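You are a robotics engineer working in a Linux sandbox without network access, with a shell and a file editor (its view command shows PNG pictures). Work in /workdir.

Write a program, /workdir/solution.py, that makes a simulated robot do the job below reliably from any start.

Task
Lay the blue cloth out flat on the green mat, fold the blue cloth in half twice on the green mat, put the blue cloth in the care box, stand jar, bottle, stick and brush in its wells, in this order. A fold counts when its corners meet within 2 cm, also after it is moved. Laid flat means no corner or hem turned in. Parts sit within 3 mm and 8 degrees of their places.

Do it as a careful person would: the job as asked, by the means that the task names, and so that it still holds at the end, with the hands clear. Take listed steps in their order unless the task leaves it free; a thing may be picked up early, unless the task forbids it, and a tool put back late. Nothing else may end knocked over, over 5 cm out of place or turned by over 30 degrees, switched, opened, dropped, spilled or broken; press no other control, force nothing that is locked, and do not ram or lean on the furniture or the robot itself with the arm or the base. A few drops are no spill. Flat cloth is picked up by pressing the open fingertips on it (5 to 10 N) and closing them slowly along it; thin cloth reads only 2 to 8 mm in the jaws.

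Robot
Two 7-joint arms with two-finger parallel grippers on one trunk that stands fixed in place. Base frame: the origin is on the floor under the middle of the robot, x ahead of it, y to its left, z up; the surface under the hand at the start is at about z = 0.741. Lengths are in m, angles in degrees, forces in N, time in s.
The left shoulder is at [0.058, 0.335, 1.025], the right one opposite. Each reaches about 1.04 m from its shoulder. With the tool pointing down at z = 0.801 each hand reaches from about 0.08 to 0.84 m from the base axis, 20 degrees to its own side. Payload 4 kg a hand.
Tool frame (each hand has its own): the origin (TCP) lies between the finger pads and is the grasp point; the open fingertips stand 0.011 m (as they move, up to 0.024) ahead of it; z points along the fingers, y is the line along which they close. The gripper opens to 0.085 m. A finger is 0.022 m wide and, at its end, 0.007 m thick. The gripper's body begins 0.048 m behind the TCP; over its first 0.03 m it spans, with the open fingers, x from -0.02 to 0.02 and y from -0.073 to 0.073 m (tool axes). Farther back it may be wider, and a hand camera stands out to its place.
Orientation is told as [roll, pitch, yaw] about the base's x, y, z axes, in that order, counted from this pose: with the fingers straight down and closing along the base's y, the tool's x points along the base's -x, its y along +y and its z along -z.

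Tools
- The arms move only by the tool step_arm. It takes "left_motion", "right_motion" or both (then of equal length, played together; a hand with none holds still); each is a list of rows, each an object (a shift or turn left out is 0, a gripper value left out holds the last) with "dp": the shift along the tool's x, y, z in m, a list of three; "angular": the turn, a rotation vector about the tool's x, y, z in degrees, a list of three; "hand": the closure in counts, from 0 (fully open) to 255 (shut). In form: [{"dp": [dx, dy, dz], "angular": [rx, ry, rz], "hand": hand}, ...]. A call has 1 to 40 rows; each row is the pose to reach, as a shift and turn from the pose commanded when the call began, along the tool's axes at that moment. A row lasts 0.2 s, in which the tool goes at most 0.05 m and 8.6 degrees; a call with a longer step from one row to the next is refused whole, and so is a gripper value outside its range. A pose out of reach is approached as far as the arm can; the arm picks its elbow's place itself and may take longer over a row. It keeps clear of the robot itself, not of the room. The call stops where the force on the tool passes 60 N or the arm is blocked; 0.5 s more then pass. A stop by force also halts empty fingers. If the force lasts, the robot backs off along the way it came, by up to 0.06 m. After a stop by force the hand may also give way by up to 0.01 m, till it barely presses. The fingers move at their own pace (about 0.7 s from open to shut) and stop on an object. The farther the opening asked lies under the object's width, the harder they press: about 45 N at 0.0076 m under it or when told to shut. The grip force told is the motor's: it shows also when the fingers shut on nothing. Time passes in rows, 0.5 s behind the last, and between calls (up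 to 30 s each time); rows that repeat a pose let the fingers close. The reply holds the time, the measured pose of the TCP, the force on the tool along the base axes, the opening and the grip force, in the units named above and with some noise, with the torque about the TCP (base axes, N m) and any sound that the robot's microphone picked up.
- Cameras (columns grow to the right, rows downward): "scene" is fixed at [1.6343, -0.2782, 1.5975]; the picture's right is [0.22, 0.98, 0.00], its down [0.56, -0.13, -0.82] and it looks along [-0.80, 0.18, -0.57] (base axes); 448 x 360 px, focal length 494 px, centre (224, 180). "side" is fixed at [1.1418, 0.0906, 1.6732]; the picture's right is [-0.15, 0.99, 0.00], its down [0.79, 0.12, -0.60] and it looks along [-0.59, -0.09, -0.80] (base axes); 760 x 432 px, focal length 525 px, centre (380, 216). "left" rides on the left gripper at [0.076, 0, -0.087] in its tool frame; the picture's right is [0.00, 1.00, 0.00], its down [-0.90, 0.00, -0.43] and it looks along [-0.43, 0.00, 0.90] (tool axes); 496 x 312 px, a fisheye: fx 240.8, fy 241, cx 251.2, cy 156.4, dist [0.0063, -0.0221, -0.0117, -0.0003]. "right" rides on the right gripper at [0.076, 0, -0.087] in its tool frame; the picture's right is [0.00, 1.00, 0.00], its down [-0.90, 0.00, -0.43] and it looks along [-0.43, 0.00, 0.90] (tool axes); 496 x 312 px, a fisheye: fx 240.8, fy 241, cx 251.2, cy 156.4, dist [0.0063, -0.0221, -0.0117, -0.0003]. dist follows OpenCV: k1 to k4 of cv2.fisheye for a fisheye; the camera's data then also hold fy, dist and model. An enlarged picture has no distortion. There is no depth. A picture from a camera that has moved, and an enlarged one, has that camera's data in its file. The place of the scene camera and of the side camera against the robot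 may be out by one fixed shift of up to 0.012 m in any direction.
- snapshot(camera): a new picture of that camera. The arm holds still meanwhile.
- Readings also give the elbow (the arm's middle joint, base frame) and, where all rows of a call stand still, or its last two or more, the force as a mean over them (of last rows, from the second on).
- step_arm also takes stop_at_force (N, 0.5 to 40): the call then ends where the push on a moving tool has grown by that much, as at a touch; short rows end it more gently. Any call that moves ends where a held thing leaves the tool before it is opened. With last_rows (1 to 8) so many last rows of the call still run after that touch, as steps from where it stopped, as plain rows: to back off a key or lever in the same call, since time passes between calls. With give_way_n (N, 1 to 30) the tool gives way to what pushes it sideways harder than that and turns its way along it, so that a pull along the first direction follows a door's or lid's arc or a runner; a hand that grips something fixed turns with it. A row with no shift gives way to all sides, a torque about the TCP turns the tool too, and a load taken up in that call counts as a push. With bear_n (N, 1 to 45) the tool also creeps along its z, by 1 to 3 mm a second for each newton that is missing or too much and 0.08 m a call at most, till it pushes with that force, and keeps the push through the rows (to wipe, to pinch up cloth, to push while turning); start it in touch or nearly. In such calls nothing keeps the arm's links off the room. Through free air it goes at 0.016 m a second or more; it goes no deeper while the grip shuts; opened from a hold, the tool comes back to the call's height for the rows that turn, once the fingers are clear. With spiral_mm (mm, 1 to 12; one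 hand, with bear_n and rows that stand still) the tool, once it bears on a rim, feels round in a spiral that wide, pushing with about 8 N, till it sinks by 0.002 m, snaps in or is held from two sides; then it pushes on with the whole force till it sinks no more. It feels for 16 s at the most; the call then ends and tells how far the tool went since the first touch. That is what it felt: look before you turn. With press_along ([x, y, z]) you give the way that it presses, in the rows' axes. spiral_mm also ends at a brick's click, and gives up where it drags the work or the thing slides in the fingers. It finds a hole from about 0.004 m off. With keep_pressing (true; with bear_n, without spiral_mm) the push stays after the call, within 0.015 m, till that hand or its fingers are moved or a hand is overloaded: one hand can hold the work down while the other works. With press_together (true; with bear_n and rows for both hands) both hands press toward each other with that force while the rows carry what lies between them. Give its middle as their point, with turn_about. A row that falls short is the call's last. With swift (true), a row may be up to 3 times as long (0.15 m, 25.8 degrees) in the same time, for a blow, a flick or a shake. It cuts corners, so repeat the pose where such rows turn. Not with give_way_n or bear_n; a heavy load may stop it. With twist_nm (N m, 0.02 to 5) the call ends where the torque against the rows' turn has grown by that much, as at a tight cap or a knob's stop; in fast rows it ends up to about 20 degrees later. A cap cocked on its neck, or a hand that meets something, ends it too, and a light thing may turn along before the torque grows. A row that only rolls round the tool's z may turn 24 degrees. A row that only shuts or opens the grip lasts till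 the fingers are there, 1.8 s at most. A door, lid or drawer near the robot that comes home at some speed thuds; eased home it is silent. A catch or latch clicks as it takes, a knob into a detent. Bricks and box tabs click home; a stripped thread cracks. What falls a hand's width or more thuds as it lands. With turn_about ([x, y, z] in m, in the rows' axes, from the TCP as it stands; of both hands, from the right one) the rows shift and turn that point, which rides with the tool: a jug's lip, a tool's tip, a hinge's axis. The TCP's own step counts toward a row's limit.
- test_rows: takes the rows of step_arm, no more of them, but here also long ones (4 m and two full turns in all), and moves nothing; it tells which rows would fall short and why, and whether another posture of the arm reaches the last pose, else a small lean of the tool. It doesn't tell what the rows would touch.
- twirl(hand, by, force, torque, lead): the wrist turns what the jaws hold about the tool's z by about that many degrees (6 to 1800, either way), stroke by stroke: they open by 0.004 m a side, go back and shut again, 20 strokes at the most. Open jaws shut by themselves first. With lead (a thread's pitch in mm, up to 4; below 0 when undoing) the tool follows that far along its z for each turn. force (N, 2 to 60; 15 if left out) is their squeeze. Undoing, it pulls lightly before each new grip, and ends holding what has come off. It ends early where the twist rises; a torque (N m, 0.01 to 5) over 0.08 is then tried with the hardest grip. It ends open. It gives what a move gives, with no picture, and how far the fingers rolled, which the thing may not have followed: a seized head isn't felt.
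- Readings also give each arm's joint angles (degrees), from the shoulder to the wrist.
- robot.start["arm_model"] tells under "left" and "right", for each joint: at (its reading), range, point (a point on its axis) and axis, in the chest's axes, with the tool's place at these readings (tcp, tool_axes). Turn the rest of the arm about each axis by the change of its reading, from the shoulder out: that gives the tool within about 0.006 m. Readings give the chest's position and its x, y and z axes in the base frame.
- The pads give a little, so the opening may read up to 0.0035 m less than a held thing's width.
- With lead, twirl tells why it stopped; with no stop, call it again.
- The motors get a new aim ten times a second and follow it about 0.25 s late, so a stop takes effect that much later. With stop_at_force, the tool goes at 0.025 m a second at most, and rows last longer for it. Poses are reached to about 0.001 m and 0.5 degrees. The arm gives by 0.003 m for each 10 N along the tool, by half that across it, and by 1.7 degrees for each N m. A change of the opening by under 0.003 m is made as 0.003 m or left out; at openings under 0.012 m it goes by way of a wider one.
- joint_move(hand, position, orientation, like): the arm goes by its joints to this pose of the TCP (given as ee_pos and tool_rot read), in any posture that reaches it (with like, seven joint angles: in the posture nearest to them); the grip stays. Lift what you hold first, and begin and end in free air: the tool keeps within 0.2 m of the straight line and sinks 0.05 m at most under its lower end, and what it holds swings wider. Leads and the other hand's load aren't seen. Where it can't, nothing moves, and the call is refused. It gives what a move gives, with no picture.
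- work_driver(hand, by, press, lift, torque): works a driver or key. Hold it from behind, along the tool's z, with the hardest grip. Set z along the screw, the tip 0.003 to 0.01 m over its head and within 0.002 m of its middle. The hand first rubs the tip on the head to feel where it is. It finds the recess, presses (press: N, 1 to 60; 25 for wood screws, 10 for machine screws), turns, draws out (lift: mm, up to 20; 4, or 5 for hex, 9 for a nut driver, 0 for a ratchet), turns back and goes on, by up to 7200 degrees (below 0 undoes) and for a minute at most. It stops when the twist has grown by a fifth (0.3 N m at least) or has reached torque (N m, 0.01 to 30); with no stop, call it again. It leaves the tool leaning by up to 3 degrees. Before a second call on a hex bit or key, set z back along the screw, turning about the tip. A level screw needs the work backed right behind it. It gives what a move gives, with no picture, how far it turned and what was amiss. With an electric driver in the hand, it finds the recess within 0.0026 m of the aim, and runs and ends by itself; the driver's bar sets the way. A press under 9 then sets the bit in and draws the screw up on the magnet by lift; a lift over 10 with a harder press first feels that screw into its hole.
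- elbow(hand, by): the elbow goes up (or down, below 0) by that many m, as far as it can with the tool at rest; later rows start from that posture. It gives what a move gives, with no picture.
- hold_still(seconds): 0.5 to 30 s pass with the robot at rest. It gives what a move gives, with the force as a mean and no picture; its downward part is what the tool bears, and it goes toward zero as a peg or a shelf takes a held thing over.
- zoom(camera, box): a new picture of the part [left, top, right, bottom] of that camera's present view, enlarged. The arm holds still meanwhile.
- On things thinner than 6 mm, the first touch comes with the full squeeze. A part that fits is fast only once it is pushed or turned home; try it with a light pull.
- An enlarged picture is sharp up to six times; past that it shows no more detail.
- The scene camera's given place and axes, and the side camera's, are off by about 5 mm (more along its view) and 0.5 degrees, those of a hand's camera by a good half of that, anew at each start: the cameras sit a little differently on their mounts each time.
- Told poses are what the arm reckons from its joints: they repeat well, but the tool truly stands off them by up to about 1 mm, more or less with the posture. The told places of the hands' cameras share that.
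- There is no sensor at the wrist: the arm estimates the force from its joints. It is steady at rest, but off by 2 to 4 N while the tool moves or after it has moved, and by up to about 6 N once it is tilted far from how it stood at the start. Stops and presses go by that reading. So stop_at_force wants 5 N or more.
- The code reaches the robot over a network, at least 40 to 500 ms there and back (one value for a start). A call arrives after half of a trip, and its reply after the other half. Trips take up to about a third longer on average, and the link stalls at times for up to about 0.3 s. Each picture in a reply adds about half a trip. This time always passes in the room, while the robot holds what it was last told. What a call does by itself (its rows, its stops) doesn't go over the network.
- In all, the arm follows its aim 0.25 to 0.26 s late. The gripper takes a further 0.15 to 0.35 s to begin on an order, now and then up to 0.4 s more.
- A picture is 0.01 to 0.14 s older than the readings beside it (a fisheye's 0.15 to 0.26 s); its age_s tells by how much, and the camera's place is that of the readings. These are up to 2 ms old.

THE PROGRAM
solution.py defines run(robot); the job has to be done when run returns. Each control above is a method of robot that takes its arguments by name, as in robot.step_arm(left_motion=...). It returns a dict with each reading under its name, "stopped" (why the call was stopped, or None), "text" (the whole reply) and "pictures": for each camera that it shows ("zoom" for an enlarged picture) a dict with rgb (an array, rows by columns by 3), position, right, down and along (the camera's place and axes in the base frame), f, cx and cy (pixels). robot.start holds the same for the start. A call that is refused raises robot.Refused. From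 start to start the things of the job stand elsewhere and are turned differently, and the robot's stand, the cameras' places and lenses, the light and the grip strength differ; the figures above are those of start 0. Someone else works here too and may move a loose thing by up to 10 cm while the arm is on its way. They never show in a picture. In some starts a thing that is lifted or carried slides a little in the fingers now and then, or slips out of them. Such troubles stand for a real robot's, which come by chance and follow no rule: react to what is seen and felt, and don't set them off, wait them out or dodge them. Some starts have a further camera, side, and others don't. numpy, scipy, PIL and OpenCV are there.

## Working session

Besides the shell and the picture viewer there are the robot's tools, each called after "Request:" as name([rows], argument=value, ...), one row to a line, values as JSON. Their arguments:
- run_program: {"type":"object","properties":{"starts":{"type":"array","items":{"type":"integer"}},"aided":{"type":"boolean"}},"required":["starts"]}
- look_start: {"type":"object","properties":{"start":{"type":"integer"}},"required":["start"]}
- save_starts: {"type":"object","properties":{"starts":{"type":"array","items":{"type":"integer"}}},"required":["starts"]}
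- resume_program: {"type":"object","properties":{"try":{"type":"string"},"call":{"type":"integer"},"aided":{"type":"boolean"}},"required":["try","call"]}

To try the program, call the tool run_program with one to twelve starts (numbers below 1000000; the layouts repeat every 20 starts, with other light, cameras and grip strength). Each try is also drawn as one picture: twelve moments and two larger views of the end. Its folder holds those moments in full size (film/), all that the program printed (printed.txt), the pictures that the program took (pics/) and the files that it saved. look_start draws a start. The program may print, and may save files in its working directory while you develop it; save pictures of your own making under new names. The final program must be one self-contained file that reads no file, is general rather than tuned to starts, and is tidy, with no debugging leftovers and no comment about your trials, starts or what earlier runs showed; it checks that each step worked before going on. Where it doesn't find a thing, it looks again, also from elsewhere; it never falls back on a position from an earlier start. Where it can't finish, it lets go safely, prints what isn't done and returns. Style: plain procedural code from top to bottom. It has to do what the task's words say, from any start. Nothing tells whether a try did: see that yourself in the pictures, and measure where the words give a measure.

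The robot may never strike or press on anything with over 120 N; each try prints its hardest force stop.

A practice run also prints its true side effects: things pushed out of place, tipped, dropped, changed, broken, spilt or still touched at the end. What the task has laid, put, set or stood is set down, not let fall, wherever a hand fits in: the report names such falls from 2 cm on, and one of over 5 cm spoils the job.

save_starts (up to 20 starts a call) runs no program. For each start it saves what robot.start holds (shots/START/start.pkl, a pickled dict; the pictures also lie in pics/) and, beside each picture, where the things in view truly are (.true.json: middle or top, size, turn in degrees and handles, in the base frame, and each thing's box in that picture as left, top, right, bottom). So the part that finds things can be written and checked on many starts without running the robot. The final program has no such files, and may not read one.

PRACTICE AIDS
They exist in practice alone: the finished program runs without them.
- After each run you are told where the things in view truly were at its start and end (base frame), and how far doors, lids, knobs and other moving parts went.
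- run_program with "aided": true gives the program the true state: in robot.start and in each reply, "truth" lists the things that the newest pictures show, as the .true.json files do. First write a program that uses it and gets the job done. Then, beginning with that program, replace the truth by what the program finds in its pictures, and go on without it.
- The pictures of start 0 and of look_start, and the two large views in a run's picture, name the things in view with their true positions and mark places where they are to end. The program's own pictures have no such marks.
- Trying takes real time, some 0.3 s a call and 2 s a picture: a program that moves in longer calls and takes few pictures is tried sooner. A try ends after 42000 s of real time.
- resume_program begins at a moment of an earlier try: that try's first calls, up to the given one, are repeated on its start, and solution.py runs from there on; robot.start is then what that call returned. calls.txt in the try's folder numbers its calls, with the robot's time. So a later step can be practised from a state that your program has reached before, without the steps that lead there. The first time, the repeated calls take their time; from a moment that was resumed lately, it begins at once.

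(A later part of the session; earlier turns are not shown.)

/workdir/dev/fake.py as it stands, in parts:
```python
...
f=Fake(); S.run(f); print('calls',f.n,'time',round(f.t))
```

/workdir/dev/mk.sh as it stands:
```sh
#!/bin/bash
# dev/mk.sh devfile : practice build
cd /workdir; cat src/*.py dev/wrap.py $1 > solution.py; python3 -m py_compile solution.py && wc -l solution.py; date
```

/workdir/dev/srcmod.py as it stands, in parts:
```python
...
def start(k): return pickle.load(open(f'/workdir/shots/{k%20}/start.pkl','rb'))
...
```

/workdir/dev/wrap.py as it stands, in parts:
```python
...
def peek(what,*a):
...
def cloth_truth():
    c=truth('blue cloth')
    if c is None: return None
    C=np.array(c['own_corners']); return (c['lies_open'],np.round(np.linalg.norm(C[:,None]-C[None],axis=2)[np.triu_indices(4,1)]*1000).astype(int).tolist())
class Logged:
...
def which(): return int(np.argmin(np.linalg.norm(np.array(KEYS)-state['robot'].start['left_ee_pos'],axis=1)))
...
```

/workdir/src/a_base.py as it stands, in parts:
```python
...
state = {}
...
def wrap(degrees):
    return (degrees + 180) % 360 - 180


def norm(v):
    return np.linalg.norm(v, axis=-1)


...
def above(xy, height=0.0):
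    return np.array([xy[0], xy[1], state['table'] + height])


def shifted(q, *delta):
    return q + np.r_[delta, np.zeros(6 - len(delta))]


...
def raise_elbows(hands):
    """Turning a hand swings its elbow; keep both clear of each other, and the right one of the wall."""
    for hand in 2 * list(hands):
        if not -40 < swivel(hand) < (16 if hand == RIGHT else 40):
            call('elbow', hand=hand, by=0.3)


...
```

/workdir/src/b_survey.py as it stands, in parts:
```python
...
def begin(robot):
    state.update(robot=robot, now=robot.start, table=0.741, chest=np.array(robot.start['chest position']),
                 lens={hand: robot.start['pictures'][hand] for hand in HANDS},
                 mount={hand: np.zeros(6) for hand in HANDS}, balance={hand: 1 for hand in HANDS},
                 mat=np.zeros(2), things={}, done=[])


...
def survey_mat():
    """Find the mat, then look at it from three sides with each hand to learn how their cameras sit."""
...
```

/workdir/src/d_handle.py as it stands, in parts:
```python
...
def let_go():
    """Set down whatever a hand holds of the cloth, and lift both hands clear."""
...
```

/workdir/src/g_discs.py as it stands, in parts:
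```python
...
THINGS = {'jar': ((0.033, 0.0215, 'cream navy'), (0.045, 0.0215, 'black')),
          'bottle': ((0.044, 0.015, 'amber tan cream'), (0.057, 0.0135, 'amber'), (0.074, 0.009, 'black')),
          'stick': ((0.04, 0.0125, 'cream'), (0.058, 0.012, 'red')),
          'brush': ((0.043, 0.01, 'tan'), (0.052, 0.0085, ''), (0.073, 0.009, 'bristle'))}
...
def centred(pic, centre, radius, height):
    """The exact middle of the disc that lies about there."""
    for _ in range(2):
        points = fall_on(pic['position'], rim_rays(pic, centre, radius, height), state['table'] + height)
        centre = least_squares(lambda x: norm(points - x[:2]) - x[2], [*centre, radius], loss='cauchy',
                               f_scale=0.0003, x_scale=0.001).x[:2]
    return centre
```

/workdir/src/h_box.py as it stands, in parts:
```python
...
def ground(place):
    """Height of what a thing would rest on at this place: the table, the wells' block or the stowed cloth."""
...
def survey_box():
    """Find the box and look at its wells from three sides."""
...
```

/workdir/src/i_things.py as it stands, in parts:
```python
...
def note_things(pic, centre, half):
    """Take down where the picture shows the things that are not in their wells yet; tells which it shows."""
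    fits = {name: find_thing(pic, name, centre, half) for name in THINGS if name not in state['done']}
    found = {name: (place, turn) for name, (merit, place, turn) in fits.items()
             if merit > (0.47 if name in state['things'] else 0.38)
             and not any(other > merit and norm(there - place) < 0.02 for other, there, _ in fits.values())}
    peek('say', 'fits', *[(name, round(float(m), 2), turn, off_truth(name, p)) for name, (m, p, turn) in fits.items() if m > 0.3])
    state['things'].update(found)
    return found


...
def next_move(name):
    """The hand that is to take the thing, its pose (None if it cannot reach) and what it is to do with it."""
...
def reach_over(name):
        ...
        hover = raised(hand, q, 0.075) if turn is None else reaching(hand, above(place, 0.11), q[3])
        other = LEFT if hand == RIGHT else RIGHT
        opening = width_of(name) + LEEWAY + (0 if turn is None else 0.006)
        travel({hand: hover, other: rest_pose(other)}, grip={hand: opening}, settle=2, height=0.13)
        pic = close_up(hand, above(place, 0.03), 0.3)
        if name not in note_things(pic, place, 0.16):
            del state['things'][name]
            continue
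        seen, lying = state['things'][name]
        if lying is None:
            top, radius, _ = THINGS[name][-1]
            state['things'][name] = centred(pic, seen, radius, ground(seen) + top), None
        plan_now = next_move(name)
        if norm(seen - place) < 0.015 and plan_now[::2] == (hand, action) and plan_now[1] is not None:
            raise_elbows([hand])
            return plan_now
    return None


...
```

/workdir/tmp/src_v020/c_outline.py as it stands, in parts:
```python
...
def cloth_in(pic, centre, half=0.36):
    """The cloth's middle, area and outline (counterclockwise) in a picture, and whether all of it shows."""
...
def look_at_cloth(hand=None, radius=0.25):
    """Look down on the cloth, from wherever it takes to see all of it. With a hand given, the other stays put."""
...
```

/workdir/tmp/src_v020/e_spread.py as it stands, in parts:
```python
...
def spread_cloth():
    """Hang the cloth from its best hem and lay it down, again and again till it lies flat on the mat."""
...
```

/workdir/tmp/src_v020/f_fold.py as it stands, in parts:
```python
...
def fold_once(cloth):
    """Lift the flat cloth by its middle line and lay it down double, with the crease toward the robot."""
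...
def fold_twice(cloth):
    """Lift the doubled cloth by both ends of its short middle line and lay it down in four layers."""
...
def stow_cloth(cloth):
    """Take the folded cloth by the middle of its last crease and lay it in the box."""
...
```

Request:
run_program(starts=[0,1,2,3,5,6,8,10,13,14,15,19], aided=true)

```text
start 0: the program ran to its end; ended at 212 s after 119 calls; force stops 0; side effects: none; picture: runs/022_start0/film.png
truly, at the start (base frame, m): blue cloth middle [0.78, 0.292, 0.759], its own corners [[0.661, 0.288, 0.741], [0.763, 0.268, 0.741], [0.91, 0.366, 0.741], [0.758, 0.218, 0.741]], 27% lying open; green mat top [0.61, 0.0, 0.741], turned -90.0 degrees; care box top [0.615, -0.345, 0.746], turned -90.0 degrees; polish jar middle [0.505, 0.228, 0.764], turned 25.0 degrees; dip bottle middle [0.521, 0.35, 0.777], turned 100.0 degrees; rouge stick middle [0.405, 0.465, 0.769], turned -119.0 degrees; dusting brush middle [0.518, 0.285, 0.777], turned -69.0 degrees; walnut care box middle [0.58, -0.345, 0.755], turned -90.0 degrees
truly, at the end (base frame, m): blue cloth middle [0.78, 0.291, 0.759], its own corners [[0.667, 0.277, 0.741], [0.763, 0.268, 0.741], [0.91, 0.366, 0.741], [0.758, 0.218, 0.741]], 27% lying open; green mat top [0.61, 0.0, 0.741], turned -90.0 degrees; care box top [0.616, -0.345, 0.746], turned -90.0 degrees; polish jar middle [0.505, 0.228, 0.764], turned 25.0 degrees; dip bottle middle [0.477, -0.333, 0.787], turned 30.0 degrees; rouge stick middle [0.405, 0.465, 0.769], turned -119.0 degrees; dusting brush middle [0.477, -0.427, 0.787], turned -70.0 degrees; walnut care box middle [0.58, -0.345, 0.755], turned -90.0 degrees
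  ! 45.1 bring/bring stopped in row 5 (left hand): the held thing left the tool; the comman 
  ! 66.0 bring/bring stopped in row 7 (left hand): the held thing left the tool; the comman 
['bottle', 'brush'] wall (0.105, 200.6)

start 1: the program ran to its end; ended at 169 s after 96 calls; force stops 0; side effects: none; picture: runs/022_start1/film.png
truly, at the start (base frame, m): blue cloth middle [0.753, 0.34, 0.758], its own corners [[0.637, 0.357, 0.741], [0.737, 0.341, 0.741], [0.877, 0.406, 0.741], [0.726, 0.272, 0.741]], 26% lying open; green mat top [0.61, 0.05, 0.741], turned -90.0 degrees; care box top [0.615, -0.295, 0.746], turned -90.0 degrees; polish jar middle [0.519, 0.359, 0.763], turned 53.0 degrees; dip bottle middle [0.66, 0.492, 0.777], turned -113.0 degrees; rouge stick middle [0.456, 0.497, 0.769], turned 116.0 degrees; dusting brush middle [0.512, 0.42, 0.777], turned 12.0 degrees; walnut care box middle [0.58, -0.295, 0.755], turned -90.0 degrees
truly, at the end (base frame, m): blue cloth middle [0.753, 0.34, 0.758], its own corners [[0.637, 0.357, 0.741], [0.737, 0.341, 0.741], [0.877, 0.406, 0.741], [0.726, 0.272, 0.741]], 26% lying open; green mat top [0.61, 0.05, 0.741], turned -90.0 degrees; care box top [0.615, -0.295, 0.746], turned -90.0 degrees; polish jar middle [0.519, 0.359, 0.763], turned 53.0 degrees; dip bottle middle [0.476, -0.283, 0.787], turned -113.0 degrees; rouge stick middle [0.477, -0.333, 0.779], turned 117.0 degrees; dusting brush middle [0.512, 0.42, 0.777], turned 12.0 degrees; walnut care box middle [0.58, -0.295, 0.755], turned -90.0 degrees
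  ! 126.7 bring/bring stopped in row 10 (right hand): the held thing left the tool; the comm 
['bottle', 'stick'] wall (0.133, 75.1)

start 2: the program ran to its end; ended at 172 s after 104 calls; force stops 0; side effects: none; picture: runs/022_start2/film.png
truly, at the start (base frame, m): blue cloth middle [0.689, 0.198, 0.759], its own corners [[0.575, 0.231, 0.741], [0.663, 0.201, 0.74], [0.843, 0.229, 0.741], [0.653, 0.122, 0.741]], 28% lying open; green mat top [0.56, -0.1, 0.741], turned -90.0 degrees; care box top [0.565, -0.445, 0.746], turned -90.0 degrees; polish jar middle [0.515, 0.188, 0.763], turned 91.0 degrees; dip bottle middle [0.401, 0.339, 0.777], turned 24.0 degrees; rouge stick middle [0.5, 0.245, 0.769], turned 130.0 degrees; dusting brush middle [0.446, 0.227, 0.777], turned -143.0 degrees
truly, at the end (base frame, m): blue cloth middle [0.689, 0.198, 0.759], its own corners [[0.575, 0.231, 0.741], [0.663, 0.201, 0.74], [0.843, 0.229, 0.741], [0.653, 0.122, 0.741]], 28% lying open; green mat top [0.56, -0.1, 0.741], turned -90.0 degrees; care box top [0.565, -0.445, 0.746], turned -90.0 degrees; polish jar middle [0.426, -0.373, 0.773], turned 91.0 degrees; dip bottle middle [0.401, 0.339, 0.777], turned 24.0 degrees; rouge stick middle [0.5, 0.245, 0.769], turned 130.0 degrees; dusting brush middle [0.425, -0.527, 0.787], turned 168.0 degrees; walnut care box middle [0.53, -0.445, 0.755], turned -90.0 degrees
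['jar', 'brush'] wall (0.162, 168.1)

start 3: the program ran to its end; ended at 174 s after 92 calls; force stops 0; side effects: none; picture: runs/022_start3/film.png
truly, at the start (base frame, m): blue cloth middle [0.662, 0.196, 0.76], its own corners [[0.535, 0.237, 0.743], [0.641, 0.211, 0.741], [0.783, 0.225, 0.741], [0.626, 0.105, 0.742]], 28% lying open; green mat top [0.56, -0.05, 0.741], turned -90.0 degrees; care box top [0.565, -0.395, 0.746], turned -90.0 degrees; polish jar middle [0.419, 0.383, 0.763], turned 174.0 degrees; dip bottle middle [0.533, 0.378, 0.777], turned 17.0 degrees; rouge stick middle [0.445, 0.229, 0.769], turned 25.0 degrees; dusting brush middle [0.377, 0.237, 0.777], turned -53.0 degrees; walnut care box middle [0.53, -0.395, 0.755], turned -90.0 degrees
truly, at the end (base frame, m): blue cloth middle [0.662, 0.196, 0.76], its own corners [[0.535, 0.237, 0.743], [0.641, 0.211, 0.741], [0.783, 0.225, 0.741], [0.626, 0.105, 0.742]], 28% lying open; green mat top [0.56, -0.05, 0.741], turned -90.0 degrees; care box top [0.565, -0.395, 0.746], turned -90.0 degrees; polish jar middle [0.426, -0.323, 0.773], turned -178.0 degrees; dip bottle middle [0.426, -0.381, 0.787], turned 16.0 degrees; rouge stick middle [0.445, 0.229, 0.769], turned 25.0 degrees; dusting brush middle [0.377, 0.237, 0.777], turned -53.0 degrees; walnut care box middle [0.53, -0.395, 0.755], turned -90.0 degrees
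['jar', 'bottle'] wall (0.184, 160.1)

start 5: the program ran to its end; ended at 218 s after 115 calls; force stops 0; side effects: none; picture: runs/022_start5/film.png
truly, at the start (base frame, m): blue cloth middle [0.675, 0.167, 0.761], its own corners [[0.562, 0.206, 0.741], [0.654, 0.179, 0.74], [0.805, 0.167, 0.741], [0.638, 0.085, 0.742]], 28% lying open; green mat top [0.51, -0.1, 0.741], turned -90.0 degrees; care box top [0.515, -0.445, 0.746], turned -90.0 degrees; polish jar middle [0.404, 0.166, 0.763], turned -88.0 degrees; dip bottle middle [0.346, 0.23, 0.777], turned 8.0 degrees; rouge stick middle [0.535, 0.307, 0.769], turned 68.0 degrees; dusting brush middle [0.335, 0.286, 0.777], turned -109.0 degrees; walnut care box middle [0.48, -0.445, 0.755], turned -90.0 degrees
truly, at the end (base frame, m): blue cloth middle [0.675, 0.167, 0.761], its own corners [[0.562, 0.206, 0.741], [0.654, 0.179, 0.74], [0.805, 0.167, 0.741], [0.638, 0.085, 0.742]], 28% lying open; green mat top [0.51, -0.1, 0.741], turned -90.0 degrees; care box top [0.516, -0.445, 0.746], turned -90.0 degrees; polish jar middle [0.404, 0.166, 0.763], turned -88.0 degrees; dip bottle middle [0.375, -0.432, 0.787], turned -139.0 degrees; rouge stick middle [0.376, -0.483, 0.779], turned 68.0 degrees; dusting brush middle [0.335, 0.286, 0.777], turned -109.0 degrees; walnut care box middle [0.48, -0.445, 0.755], turned -90.0 degrees
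['bottle', 'stick'] wall (0.175, 214.9)

start 6: the program ran to its end; ended at 234 s after 107 calls; force stops 0; side effects: none; picture: runs/022_start6/film.png
truly, at the start (base frame, m): blue cloth middle [0.674, 0.183, 0.755], its own corners [[0.549, 0.17, 0.743], [0.65, 0.178, 0.741], [0.818, 0.254, 0.741], [0.642, 0.12, 0.741]], 27% lying open; green mat top [0.56, -0.1, 0.741], turned -90.0 degrees; care box top [0.565, -0.445, 0.746], turned -90.0 degrees; polish jar middle [0.378, 0.197, 0.763], turned -167.0 degrees; dip bottle middle [0.388, 0.259, 0.777], turned -66.0 degrees; rouge stick middle [0.548, 0.151, 0.769], turned 75.0 degrees; dusting brush middle [0.593, 0.341, 0.777], turned 109.0 degrees; walnut care box middle [0.53, -0.445, 0.755], turned -90.0 degrees
truly, at the end (base frame, m): blue cloth middle [0.674, 0.182, 0.755], its own corners [[0.55, 0.165, 0.743], [0.65, 0.178, 0.741], [0.818, 0.254, 0.741], [0.642, 0.12, 0.741]], 28% lying open; green mat top [0.56, -0.1, 0.741], turned -90.0 degrees; care box top [0.565, -0.445, 0.746], turned -90.0 degrees; polish jar middle [0.378, 0.197, 0.763], turned -167.0 degrees; dip bottle middle [0.388, 0.259, 0.777], turned -66.0 degrees; rouge stick middle [0.427, -0.482, 0.779], turned 75.0 degrees; dusting brush middle [0.507, -0.529, 0.771], turned 11.0 degrees; walnut care box middle [0.53, -0.445, 0.755], turned -90.0 degrees
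  ! 177.2 put_in_well/bring stopped in row 5 (right hand): the arm was blocked; the commanded pose 
  ! 180.5 bring/lift stopped in row 4 (right hand): the arm was blocked; the commanded pose 
stand_in_well 233.5 time limit
['stick'] wall (0.121, 178.7)

start 8: the program ran to its end; ended at 173 s after 101 calls; force stops 0; side effects: none; picture: runs/022_start8/film.png
truly, at the start (base frame, m): blue cloth middle [0.659, 0.123, 0.759], its own corners [[0.548, 0.148, 0.741], [0.644, 0.109, 0.741], [0.791, 0.177, 0.741], [0.623, 0.043, 0.742]], 29% lying open; green mat top [0.51, -0.15, 0.741], turned -90.0 degrees; care box top [0.515, -0.495, 0.746], turned -90.0 degrees; polish jar middle [0.332, 0.242, 0.763], turned 135.0 degrees; dip bottle middle [0.407, 0.249, 0.777], turned -65.0 degrees; rouge stick middle [0.376, 0.109, 0.769], turned 44.0 degrees; dusting brush middle [0.351, 0.154, 0.777], turned -10.0 degrees; walnut care box middle [0.48, -0.495, 0.755], turned -90.0 degrees
truly, at the end (base frame, m): blue cloth middle [0.659, 0.123, 0.759], its own corners [[0.548, 0.148, 0.741], [0.644, 0.109, 0.741], [0.791, 0.177, 0.741], [0.623, 0.043, 0.742]], 29% lying open; green mat top [0.51, -0.15, 0.741], turned -90.0 degrees; care box top [0.515, -0.495, 0.746], turned -90.0 degrees; polish jar middle [0.375, -0.423, 0.773], turned 136.0 degrees; dip bottle middle [0.407, 0.249, 0.777], turned -65.0 degrees; rouge stick middle [0.376, -0.532, 0.779], turned 44.0 degrees; dusting brush middle [0.351, 0.154, 0.777], turned -10.0 degrees; walnut care box middle [0.48, -0.495, 0.755], turned -90.0 degrees
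['jar', 'stick'] wall (0.226, 169.2)

start 10: the program ran to its end; ended at 199 s after 104 calls; force stops 0; side effects: none; picture: runs/022_start10/film.png
truly, at the start (base frame, m): blue cloth middle [0.833, 0.165, 0.76], its own corners [[0.727, 0.224, 0.741], [0.81, 0.17, 0.741], [0.972, 0.124, 0.741], [0.776, 0.123, 0.741]], 28% lying open; green mat top [0.71, -0.1, 0.741], turned -90.0 degrees; care box top [0.715, -0.445, 0.746], turned -90.0 degrees; polish jar middle [0.667, 0.325, 0.763], turned 136.0 degrees; dip bottle middle [0.539, 0.364, 0.777], turned -157.0 degrees; rouge stick middle [0.6, 0.279, 0.769], turned -126.0 degrees; dusting brush middle [0.598, 0.155, 0.777], turned 33.0 degrees; walnut care box middle [0.68, -0.445, 0.755], turned -90.0 degrees
truly, at the end (base frame, m): blue cloth middle [0.833, 0.165, 0.76], its own corners [[0.727, 0.224, 0.741], [0.81, 0.17, 0.741], [0.972, 0.124, 0.741], [0.776, 0.123, 0.741]], 28% lying open; green mat top [0.71, -0.1, 0.741], turned -90.0 degrees; care box top [0.715, -0.445, 0.746], turned -90.0 degrees; polish jar middle [0.576, -0.375, 0.773], turned 135.0 degrees; dip bottle middle [0.539, 0.364, 0.777], turned -157.0 degrees; rouge stick middle [0.577, -0.483, 0.779], turned 171.0 degrees; dusting brush middle [0.598, 0.155, 0.777], turned 33.0 degrees; walnut care box middle [0.68, -0.445, 0.755], turned -90.0 degrees
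['jar', 'stick'] wall (0.186, 194.1)

start 13: the program ran to its end; ended at 250 s after 124 calls; force stops 0; side effects: none; picture: runs/022_start13/film.png
truly, at the start (base frame, m): blue cloth middle [0.749, 0.252, 0.758], its own corners [[0.657, 0.335, 0.748], [0.724, 0.258, 0.74], [0.906, 0.21, 0.741], [0.673, 0.228, 0.744]], 30% lying open; green mat top [0.61, 0.0, 0.741], turned -90.0 degrees; care box top [0.615, -0.345, 0.746], turned -90.0 degrees; polish jar middle [0.689, 0.389, 0.763], turned -101.0 degrees; dip bottle middle [0.574, 0.256, 0.777], turned 81.0 degrees; rouge stick middle [0.492, 0.294, 0.769], turned -165.0 degrees; dusting brush middle [0.452, 0.439, 0.777], turned 69.0 degrees; walnut care box middle [0.58, -0.345, 0.755], turned -90.0 degrees
truly, at the end (base frame, m): blue cloth middle [0.749, 0.251, 0.758], its own corners [[0.668, 0.296, 0.741], [0.724, 0.258, 0.74], [0.906, 0.21, 0.741], [0.673, 0.228, 0.744]], 29% lying open; green mat top [0.61, 0.0, 0.741], turned -90.0 degrees; care box top [0.616, -0.345, 0.746], turned -90.0 degrees; polish jar middle [0.477, -0.274, 0.773], turned -92.0 degrees; dip bottle middle [0.574, 0.256, 0.777], turned 81.0 degrees; rouge stick middle [0.492, 0.294, 0.769], turned -165.0 degrees; dusting brush middle [0.477, -0.427, 0.787], turned 2.0 degrees; walnut care box middle [0.58, -0.345, 0.755], turned -90.0 degrees
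  ! 60.4 bring/bring stopped in row 7 (left hand): the held thing left the tool; the comman 
stand_in_well 250.0 time limit
['jar'] wall (0.11, 246.6)

start 14: the program ran to its end; ended at 215 s after 122 calls; force stops 0; side effects: none; picture: runs/022_start14/film.png
truly, at the start (base frame, m): blue cloth middle [0.784, 0.129, 0.759], its own corners [[0.684, 0.187, 0.741], [0.757, 0.134, 0.741], [0.944, 0.111, 0.741], [0.74, 0.118, 0.755]], 24% lying open; green mat top [0.66, -0.1, 0.741], turned -90.0 degrees; care box top [0.665, -0.445, 0.746], turned -90.0 degrees; polish jar middle [0.49, 0.242, 0.763], turned -56.0 degrees; dip bottle middle [0.589, 0.166, 0.777], turned 71.0 degrees; rouge stick middle [0.728, 0.282, 0.769], turned 176.0 degrees; dusting brush middle [0.498, 0.157, 0.777], turned 17.0 degrees; walnut care box middle [0.63, -0.445, 0.755], turned -90.0 degrees
truly, at the end (base frame, m): blue cloth middle [0.784, 0.129, 0.759], its own corners [[0.684, 0.187, 0.741], [0.757, 0.134, 0.741], [0.944, 0.111, 0.741], [0.74, 0.118, 0.755]], 24% lying open; green mat top [0.66, -0.1, 0.741], turned -90.0 degrees; care box top [0.665, -0.445, 0.746], turned -90.0 degrees; polish jar middle [0.526, -0.373, 0.773], turned -57.0 degrees; dip bottle middle [0.585, -0.457, 0.761], turned 1.0 degrees; rouge stick middle [0.728, 0.282, 0.769], turned 176.0 degrees; dusting brush middle [0.498, 0.157, 0.777], turned 17.0 degrees; walnut care box middle [0.63, -0.445, 0.755], turned -90.0 degrees
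stand_in_well 214.8 the bottle could not be stood in its well
['jar'] wall (0.077, 126.7)

start 15: the program ran to its end; ended at 241 s after 138 calls; force stops 0; side effects: none; picture: runs/022_start15/film.png
truly, at the start (base frame, m): blue cloth middle [0.669, 0.289, 0.757], its own corners [[0.546, 0.298, 0.741], [0.644, 0.286, 0.741], [0.816, 0.35, 0.741], [0.64, 0.222, 0.741]], 27% lying open; green mat top [0.51, 0.0, 0.741], turned -90.0 degrees; care box top [0.515, -0.345, 0.746], turned -90.0 degrees; polish jar middle [0.366, 0.422, 0.763], turned 30.0 degrees; dip bottle middle [0.473, 0.307, 0.777], turned -124.0 degrees; rouge stick middle [0.308, 0.346, 0.769], turned -153.0 degrees; dusting brush middle [0.321, 0.244, 0.777], turned -41.0 degrees
truly, at the end (base frame, m): blue cloth middle [0.669, 0.289, 0.757], its own corners [[0.546, 0.298, 0.741], [0.644, 0.286, 0.741], [0.816, 0.35, 0.741], [0.64, 0.222, 0.741]], 27% lying open; green mat top [0.51, 0.0, 0.741], turned -90.0 degrees; care box top [0.516, -0.345, 0.746], turned -90.0 degrees; polish jar middle [0.377, -0.274, 0.773], turned 30.0 degrees; dip bottle middle [0.377, -0.333, 0.787], turned -119.0 degrees; rouge stick middle [0.377, -0.383, 0.779], turned -152.0 degrees; dusting brush middle [0.377, -0.428, 0.787], turned -42.0 degrees; walnut care box middle [0.48, -0.345, 0.755], turned -90.0 degrees
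  ! 120.3 bring/bring stopped in row 11 (right hand): the held thing left the tool; the comm 
stand_in_well 240.4 time limit
['jar', 'bottle', 'stick'] wall (0.145, 196.2)

start 19: the program ran to its end; ended at 249 s after 127 calls; force stops 0; side effects: none; picture: runs/022_start19/film.png
truly, at the start (base frame, m): blue cloth middle [0.799, 0.238, 0.756], its own corners [[0.698, 0.295, 0.741], [0.78, 0.246, 0.741], [0.955, 0.207, 0.741], [0.766, 0.155, 0.743]], 25% lying open; green mat top [0.66, 0.0, 0.741], turned -90.0 degrees; care box top [0.665, -0.345, 0.746], turned -90.0 degrees; polish jar middle [0.554, 0.43, 0.763], turned -158.0 degrees; dip bottle middle [0.68, 0.409, 0.777], turned 107.0 degrees; rouge stick middle [0.649, 0.263, 0.769], turned 64.0 degrees; dusting brush middle [0.485, 0.46, 0.777], turned -1.0 degrees
truly, at the end (base frame, m): blue cloth middle [0.799, 0.238, 0.756], its own corners [[0.698, 0.295, 0.741], [0.78, 0.246, 0.741], [0.955, 0.207, 0.741], [0.766, 0.155, 0.743]], 25% lying open; green mat top [0.66, 0.0, 0.741], turned -90.0 degrees; care box top [0.665, -0.345, 0.746], turned -90.0 degrees; polish jar middle [0.527, -0.273, 0.773], turned -159.0 degrees; dip bottle middle [0.526, -0.332, 0.787], turned 107.0 degrees; rouge stick middle [0.525, -0.382, 0.779], turned 63.0 degrees; dusting brush middle [0.51, -0.018, 0.779], turned -1.0 degrees; walnut care box middle [0.63, -0.345, 0.755], turned -90.0 degrees
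stand_in_well 249.3 time limit
['jar', 'bottle', 'stick'] wall (0.139, 192.2)
```

```bash
cd /workdir; for s in 6 14; do echo == $s; cut -c1-200 runs/022_start$s/notes.txt | tail -42; done
```

```text
== 6
41.4 refined 12 [-0.0001, -0.0006, -0.0007, 0.0023, 0.0006, 0.0004, 0.0, 0.0] 0.1821 [-0.1333, -0.2737, -0.1331, -0.3325, -0.1329, -0.3823, -0.1328, -0.4272]
45.0 fits ('jar', 0.65, None, ([3, 0], 0.74, 0)) ('bottle', 0.68, None, ([2, 0], 0.74, 0)) ('stick', 0.67, None, ([2, 0], 0.74, 0)) ('brush', 0.61, None, ([0, -1], 0.74, 0))
50.3 fits ('stick', 0.79, None, ([-1, 2], 0.74, 0))
58.1 fits ('stick', 0.76, None, ([1, 1], 0.74, 0))
63.5 fits ('stick', 0.79, None, ([0, 1], 0.74, 0))
69.1 fits ('stick', 0.74, None, ([1, 2], 0.74, 0))
74.4 fits ('stick', 0.8, None, ([-1, 2], 0.74, 0))
80.0 fits ('stick', 0.77, None, ([0, 2], 0.74, 0))
87.3 take left stick 0.0248 0.0007 ([0, -1], 0.74, 0)
100.5 fits ('stick', 0.81, None, ([1, 1], 0.741, 0))
107.9 take right stick 0.0248 0.0002 ([1, 0], 0.741, 0)
117.8 well 0.05 [0.0002, -0.0002]
122.6 aim stick [-0.0003, -0.0002] ([0, 0], 0.781, 0) [1.2, 0.2]
126.6 down [0.0004, 0.0003, -0.0005] [0.7, 1.1, 2.3]
131.5 in well stick 0.96748847 [0.0006, -0.0008] ([1, 1], 0.75, 0)
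135.5 fits ('brush', 0.7, None, ([2, 1], 0.74, 0))
143.6 take left brush 0.02 -0.0001 ([0, 0], 0.74, 1)
157.9 fits ('brush', 0.68, None, ([2, 2], 0.741, 0))
165.4 take right brush 0.02 -0.0002 ([0, 0], 0.741, 0)
182.3 DROPPED ([16, -33], 0.745, 63)
187.6 in well brush 0.061165962 [0.001, -0.0003] ([81, -1], 0.745, 63)
191.6 fits ('brush', 0.44, 280, ([4, 5], 0.745, 63))
197.8 fits ('brush', 0.58, 280, ([2, 6], 0.745, 63))
202.3 fits ('brush', 0.44, None, ([-4, 37], 0.745, 63))
210.0 fits
215.1 fits
219.4 fits
224.1 fits ('bottle', 0.68, None, ([3, 0], 0.74, 0)) ('brush', 0.32, None, ([119, -787], 0.745, 63))
228.2 fits
233.5 fits ('brush', 0.55, 280, ([1, 5], 0.745, 63))
== 14
36.1 refined 12 [-0.0001, -0.0013, -0.0012, -0.0029, 0.0032, 0.0007, -0.0011, -0.0] 0.2026 [-0.1337, -0.2733, -0.1337, -0.3321, -0.1336, -0.382, -0.1336, -0.4269]
39.2 fits ('jar', 0.67, None, ([2, 1], 0.74, 0)) ('bottle', 0.62, None, ([1, 2], 0.74, 0)) ('stick', 0.62, None, ([1, 1], 0.74, 0)) ('brush', 0.64, None, ([2, 2], 0.74, 0))
42.2 fits ('jar', 0.68, None, ([3, 1], 0.74, 0)) ('bottle', 0.63, None, ([1, 2], 0.74, 0)) ('brush', 0.72, None, ([3, 2], 0.74, 0))
47.9 take left jar 0.0432 -0.0004 ([2, 0], 0.74, 0)
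60.7 fits ('jar', 0.7, None, ([2, 0], 0.741, 0))
67.0 take right jar 0.0432 0.0008 ([1, 0], 0.741, 0)
75.5 well 0.05 [0.0002, 0.0007]
79.3 aim jar [-0.0001, -0.0004] ([0, 0], 0.779, 1) [0.9, 2.3]
82.9 down [0.0001, -0.0002, 0.0002] [-0.8, 0.4, 4.7]
87.1 in well jar 0.9655848 [0.0001, -0.0004] ([0, 0], 0.75, 0)
90.1 fits ('bottle', 0.66, None, ([4, 0], 0.74, 0)) ('brush', 0.37, 170, ([15, -2], 0.74, 0))
97.0 take left bottle 0.0296 0.0002 ([2, -1], 0.74, 1)
108.3 fits ('bottle', 0.72, None, ([3, 0], 0.742, 0))
114.8 take right bottle 0.0296 0.0006 ([2, 0], 0.742, 0)
131.3 DROPPED ([2, -48], 0.741, 90)
137.0 in well bottle 0.0028122254 [0.0007, 0.0016] ([59, -26], 0.741, 90)
140.0 fits ('bottle', 0.52, 270, ([-1, 1], 0.741, 90)) ('brush', 0.36, 100, ([-79, 594], 0.74, 0))
143.6 fits ('bottle', 0.44, 270, ([4, 8], 0.741, 90)) ('brush', 0.45, 190, ([-102, 507], 0.74, 0))
151.4 fits ('bottle', 0.45, 270, ([2, 4], 0.741, 90))
155.5 fits ('bottle', 0.45, 280, ([4, 7], 0.741, 90)) ('brush', 0.44, 190, ([-102, 507], 0.74, 0))
161.2 fits
165.3 fits
168.4 fits
171.8 fits ('stick', 0.62, None, ([1, 2], 0.74, 0)) ('brush', 0.55, None, ([1, 3], 0.74, 0))
175.0 fits ('stick', 0.67, None, ([0, 1], 0.74, 0))
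179.1 fits ('bottle', 0.45, 270, ([3, 3], 0.741, 90))
182.7 fits ('bottle', 0.44, 280, ([4, 6], 0.741, 90)) ('brush', 0.45, 190, ([-102, 507], 0.74, 0))
185.8 fits
190.2 fits
193.1 fits
196.4 fits ('stick', 0.6, None, ([0, 0], 0.74, 0)) ('brush', 0.61, None, ([1, 3], 0.74, 0))
199.3 fits ('stick', 0.65, None, ([0, 2], 0.74, 0))
203.6 fits ('bottle', 0.46, 270, ([3, 3], 0.741, 90))
207.2 fits ('bottle', 0.45, 270, ([3, 8], 0.741, 90)) ('brush', 0.44, 190, ([-103, 507], 0.74, 0))
210.2 fits
214.8 fits
```

```bash
cd /workdir && grep -h -E "aim|down|spiral|in well" runs/022_start*/notes.txt | cut -c1-150
```

```text
155.4 aim bottle [0.0005, -0.0002] ([1, -1], 0.78, 0) [2.1, 0.8]
159.3 down [0.0001, 0.0005, -0.0001] [0.0, -0.4, 2.3]
162.9 in well bottle 0.9604255 [0.0008, -0.0015] ([0, 0], 0.75, 0)
204.2 aim brush [-0.0005, 0.0005] ([0, 1], 0.781, 1) [1.2, 0.6]
207.9 down [0.0004, -0.0, -0.0007] [-0.8, -0.7, 6.5]
212.2 in well brush 0.8910026 [0.0008, 0.0006] ([0, 0], 0.75, 0)
78.9 aim bottle [0.0001, 0.0006] ([0, 1], 0.781, 1) [1.9, 0.9]
82.6 down [-0.0001, -0.0002, -0.0005] [-1.7, -0.2, 4.1]
86.5 in well bottle 0.9633705 [-0.0001, -0.0021] ([-1, 0], 0.75, 0)
133.1 in well stick 9.4149924e-05 [-0.0003, -0.0024] ([34, 210], 0.741, 0)
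160.4 aim stick [-0.0001, 0.0003] ([-1, 0], 0.78, 1) [1.6, 0.5]
164.1 down [0.0001, 0.0002, -0.0006] [-0.7, -1.7, 4.2]
168.2 in well stick 0.9685416 [0.0009, -0.0014] ([0, 0], 0.75, 0)
84.3 aim jar [0.0002, 0.0003] ([0, 0], 0.78, 1) [0.7, 1.1]
88.4 down [0.0001, -0.0005, 0.0005] [-0.6, 0.1, 0.5]
92.7 in well jar 0.9561075 [-0.0003, -0.0021] ([0, -1], 0.75, 0)
190.3 aim stick [-0.0002, -0.0002] ([0, 0], 0.78, 1) [0.8, 0.0]
194.1 down [0.0002, -0.0003, -0.0003] [0.0, 1.2, 2.4]
198.4 in well stick 0.96705997 [0.0006, -0.0013] ([1, 0], 0.75, 0)
133.9 aim jar [-0.0001, -0.0004] ([0, 1], 0.781, 0) [1.4, -0.1]
138.3 down [-0.0001, -0.0001, -0.0003] [0.2, 0.3, 1.1]
142.8 in well jar 0.96389264 [-0.0003, 0.0001] ([1, 1], 0.75, 0)
242.7 aim brush [0.0004, 0.0001] ([1, 1], 0.78, 1) [0.8, -1.1]
246.6 down [0.001, -0.0001, 0.0002] [-0.1, 0.9, 4.2]
79.3 aim jar [-0.0001, -0.0004] ([0, 0], 0.779, 1) [0.9, 2.3]
82.9 down [0.0001, -0.0002, 0.0002] [-0.8, 0.4, 4.7]
87.1 in well jar 0.9655848 [0.0001, -0.0004] ([0, 0], 0.75, 0)
137.0 in well bottle 0.0028122254 [0.0007, 0.0016] ([59, -26], 0.741, 90)
75.2 aim jar [-0.0002, 0.0002] ([0, 0], 0.78, 0) [1.9, 1.9]
79.0 down [0.0002, -0.0001, 0.0002] [-3.2, -1.0, 0.7]
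82.9 in well jar 0.96799266 [0.0008, -0.0009] ([0, -1], 0.75, 0)
126.2 in well bottle 0.003753764 [-0.0002, 0.0012] ([89, 161], 0.742, 0)
152.2 aim bottle [-0.0002, 0.0005] ([0, -1], 0.781, 0) [2.0, 1.2]
155.9 down [0.0, 0.0001, -0.0008] [-3.7, -1.4, 1.8]
159.8 in well bottle 0.95774794 [0.0007, -0.0018] ([0, -1], 0.75, 0)
199.7 aim stick [0.0003, 0.0003] ([1, 0], 0.781, 0) [1.2, 0.7]
203.6 down [-0.0005, -0.0009, -0.0002] [-2.8, 0.1, 0.6]
207.5 in well stick 0.9689954 [0.0001, -0.0015] ([0, -1], 0.75, 0)
234.2 aim brush [0.0001, -0.0003] ([0, -1], 0.779, 1) [1.4, 0.0]
238.0 down [-0.0002, 0.0005, 0.0008] [-1.9, -1.0, 2.3]
85.4 aim jar [-0.0005, -0.0005] ([-1, -1], 0.78, 1) [1.0, 3.3]
89.2 down [0.0008, -0.0001, 0.0003] [-1.9, 0.4, 4.4]
94.1 in well jar 0.96817774 [0.0002, -0.0008] ([0, -1], 0.75, 0)
142.9 aim bottle [0.0001, -0.0] ([0, -1], 0.78, 1) [1.2, 2.3]
146.8 down [-0.0002, -0.0, -0.0004] [1.1, -1.7, 4.5]
151.7 in well bottle 0.95743966 [-0.001, -0.001] ([0, -1], 0.75, 0)
196.6 aim stick [-0.0001, 0.0001] ([-1, -1], 0.78, 1) [1.0, 2.4]
200.5 down [-0.0, -0.0004, 0.0002] [-0.5, -1.4, 4.7]
205.3 in well stick 0.9646766 [-0.0007, -0.0014] ([-1, -1], 0.75, 0)
68.2 aim jar [-0.0001, 0.0002] ([1, 0], 0.78, 0) [0.1, 1.8]
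71.8 down [0.0002, 0.0002, -0.0003] [-0.6, 0.0, 5.0]
75.9 in well jar 0.9637144 [-0.0005, -0.0008] ([1, 0], 0.75, 0)
164.6 aim brush [0.0004, 0.0003] ([0, 0], 0.781, 0) [-0.3, 0.6]
168.1 down [-0.0001, -0.0007, -0.0008] [-0.8, 1.0, 4.7]
172.1 in well brush 0.9267073 [-0.0012, 0.0001] ([0, 0], 0.75, 0)
109.7 aim jar [0.0005, -0.0004] ([0, -1], 0.779, 0) [1.8, 2.6]
113.6 down [0.0, 0.0002, 0.0014] [-1.7, 0.4, 1.4]
118.2 in well jar 0.9697832 [-0.0008, 0.0002] ([-1, -1], 0.75, 0)
164.4 aim bottle [-0.0, 0.0001] ([0, 1], 0.781, 0) [0.8, 2.4]
168.5 down [-0.0006, -0.0005, -0.0004] [-0.4, 1.2, 0.7]
172.9 in well bottle 0.94507873 [-0.0018, 0.0004] ([-1, 0], 0.75, 0)
157.7 aim bottle [0.0006, 0.0001] ([1, 0], 0.78, 1) [0.4, 0.5]
161.5 down [-0.0007, 0.0003, -0.0005] [0.1, -4.2, 4.6]
165.8 in well bottle 0.9629205 [-0.001, -0.0011] ([0, 1], 0.75, 0)
209.8 aim stick [-0.0007, -0.0003] ([0, 0], 0.78, 2) [-0.8, 0.4]
213.5 down [0.0005, -0.0002, -0.0005] [-0.6, -2.3, 2.6]
217.9 in well stick 0.96861094 [0.0003, -0.0019] ([1, 0], 0.75, 0)
122.6 aim stick [-0.0003, -0.0002] ([0, 0], 0.781, 0) [1.2, 0.2]
126.6 down [0.0004, 0.0003, -0.0005] [0.7, 1.1, 2.3]
131.5 in well stick 0.96748847 [0.0006, -0.0008] ([1, 1], 0.75, 0)
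187.6 in well brush 0.061165962 [0.001, -0.0003] ([81, -1], 0.745, 63)
74.9 aim jar [-0.0002, 0.0004] ([0, 1], 0.778, 0) [1.0, 1.0]
78.6 down [0.0001, 0.0, 0.0015] [0.9, 0.2, 1.2]
82.4 in well jar 0.9678407 [-0.0011, -0.0004] ([-1, 1], 0.75, 0)
165.6 aim stick [-0.0, -0.0001] ([0, 1], 0.78, 0) [1.1, 0.4]
169.2 down [0.0002, -0.0002, -0.0004] [0.9, 0.7, 4.2]
173.0 in well stick 0.9640405 [0.0001, 0.0002] ([0, 1], 0.75, 0)
```

```bash
cd /workdir && python3 - <<'E'
p='src/i_things.py'; s=open(p).read()
s=s.replace("""    found = {name: (place, turn) for name, (merit, place, turn) in fits.items()
             if merit > (0.47 if name in state['things'] else 0.38)
""","""    found = {name: (place, turn) for name, (merit, place, turn) in fits.items()
             if (merit > 0.47 or merit > 0.38 and norm(state['things'].get(name, [place])[0] - place) < 0.015)
""")
s=s.replace("""        seen, lying = state['things'][name]
        if lying is None:
            top, radius, _ = THINGS[name][-1]
            state['things'][name] = centred(pic, seen, radius, ground(seen) + top), None
        plan_now = next_move(name)
        if norm(seen - place) < 0.015 and plan_now[::2] == (hand, action) and plan_now[1] is not None:
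            raise_elbows([hand])
            return plan_now
""","""        seen, lying = state['things'][name]
        if lying is None:
            top, radius, _ = THINGS[name][-1]
            seen = centred(pic, seen, radius, ground(seen) + top)
            state['things'][name] = seen, None
        if norm(seen - place) < 0.015 and (lying is None) == (turn is None) and abs(wrap((lying or 0) - (turn or 0))) < 15:
            raise_elbows([hand])
            return hand, shifted(q, *(seen - place)), action
""")
open(p,'w').write(s)
E
cat > dev/u7.py <<'E'
def guarded(f,*a):
    try: return f(*a)
    except Exception as e:
        import traceback; print(f.__name__,state['now']['time'],traceback.format_exc()[-250:] if not isinstance(e,Trouble) else e); return None
def cloth_part(out):
    state['cloth']=cloth_in(state['robot'].start['pictures']['scene'],state['mat'],0.6)['middle']
    c=spread_cloth(); out.append((state['now']['time'],cloth_truth()))
    ok=fold_once(c); let_go(); c=look_at_cloth(None,0.21); peek('cloth',c); out.append((ok,cloth_truth()))
    if not ok: return
    ok=fold_twice(c); let_go(); c=look_at_cloth(None,0.15); peek('cloth',c); out.append((ok,cloth_truth())); peek('quarter',above(state['cloth']),0.13)
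    if not ok: return
    survey_box()
    ok=stow_cloth(c); let_go(); c=look_at_cloth(None,0.16); peek('cloth',c); out.append((ok,cloth_truth()))
    return ok
def run(robot):
    begin(Logged(robot)); k=which(); DEV.update(passes=6,offset=(0.004,0.008)[k%2],depth=(0.028,0.036)[k//2%2]); out=[]
    survey_mat()
    ok=guarded(cloth_part,out); print(out, DEV['wall'])
E
bash dev/mk.sh dev/u7.py && timeout 500 python3 dev/fake.py 3 2>&1 | tail -8
```

```text
1521 solution.py
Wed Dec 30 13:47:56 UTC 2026
[(55.5, (0.28, [109, 248, 160, 143, 107, 198])), (True, (0.28, [109, 248, 160, 143, 107, 198])), (True, (0.28, [109, 248, 160, 143, 107, 198])), (True, (0.28, [109, 248, 160, 143, 107, 198]))] (0.228, 11.1)
calls 70 time 151
```

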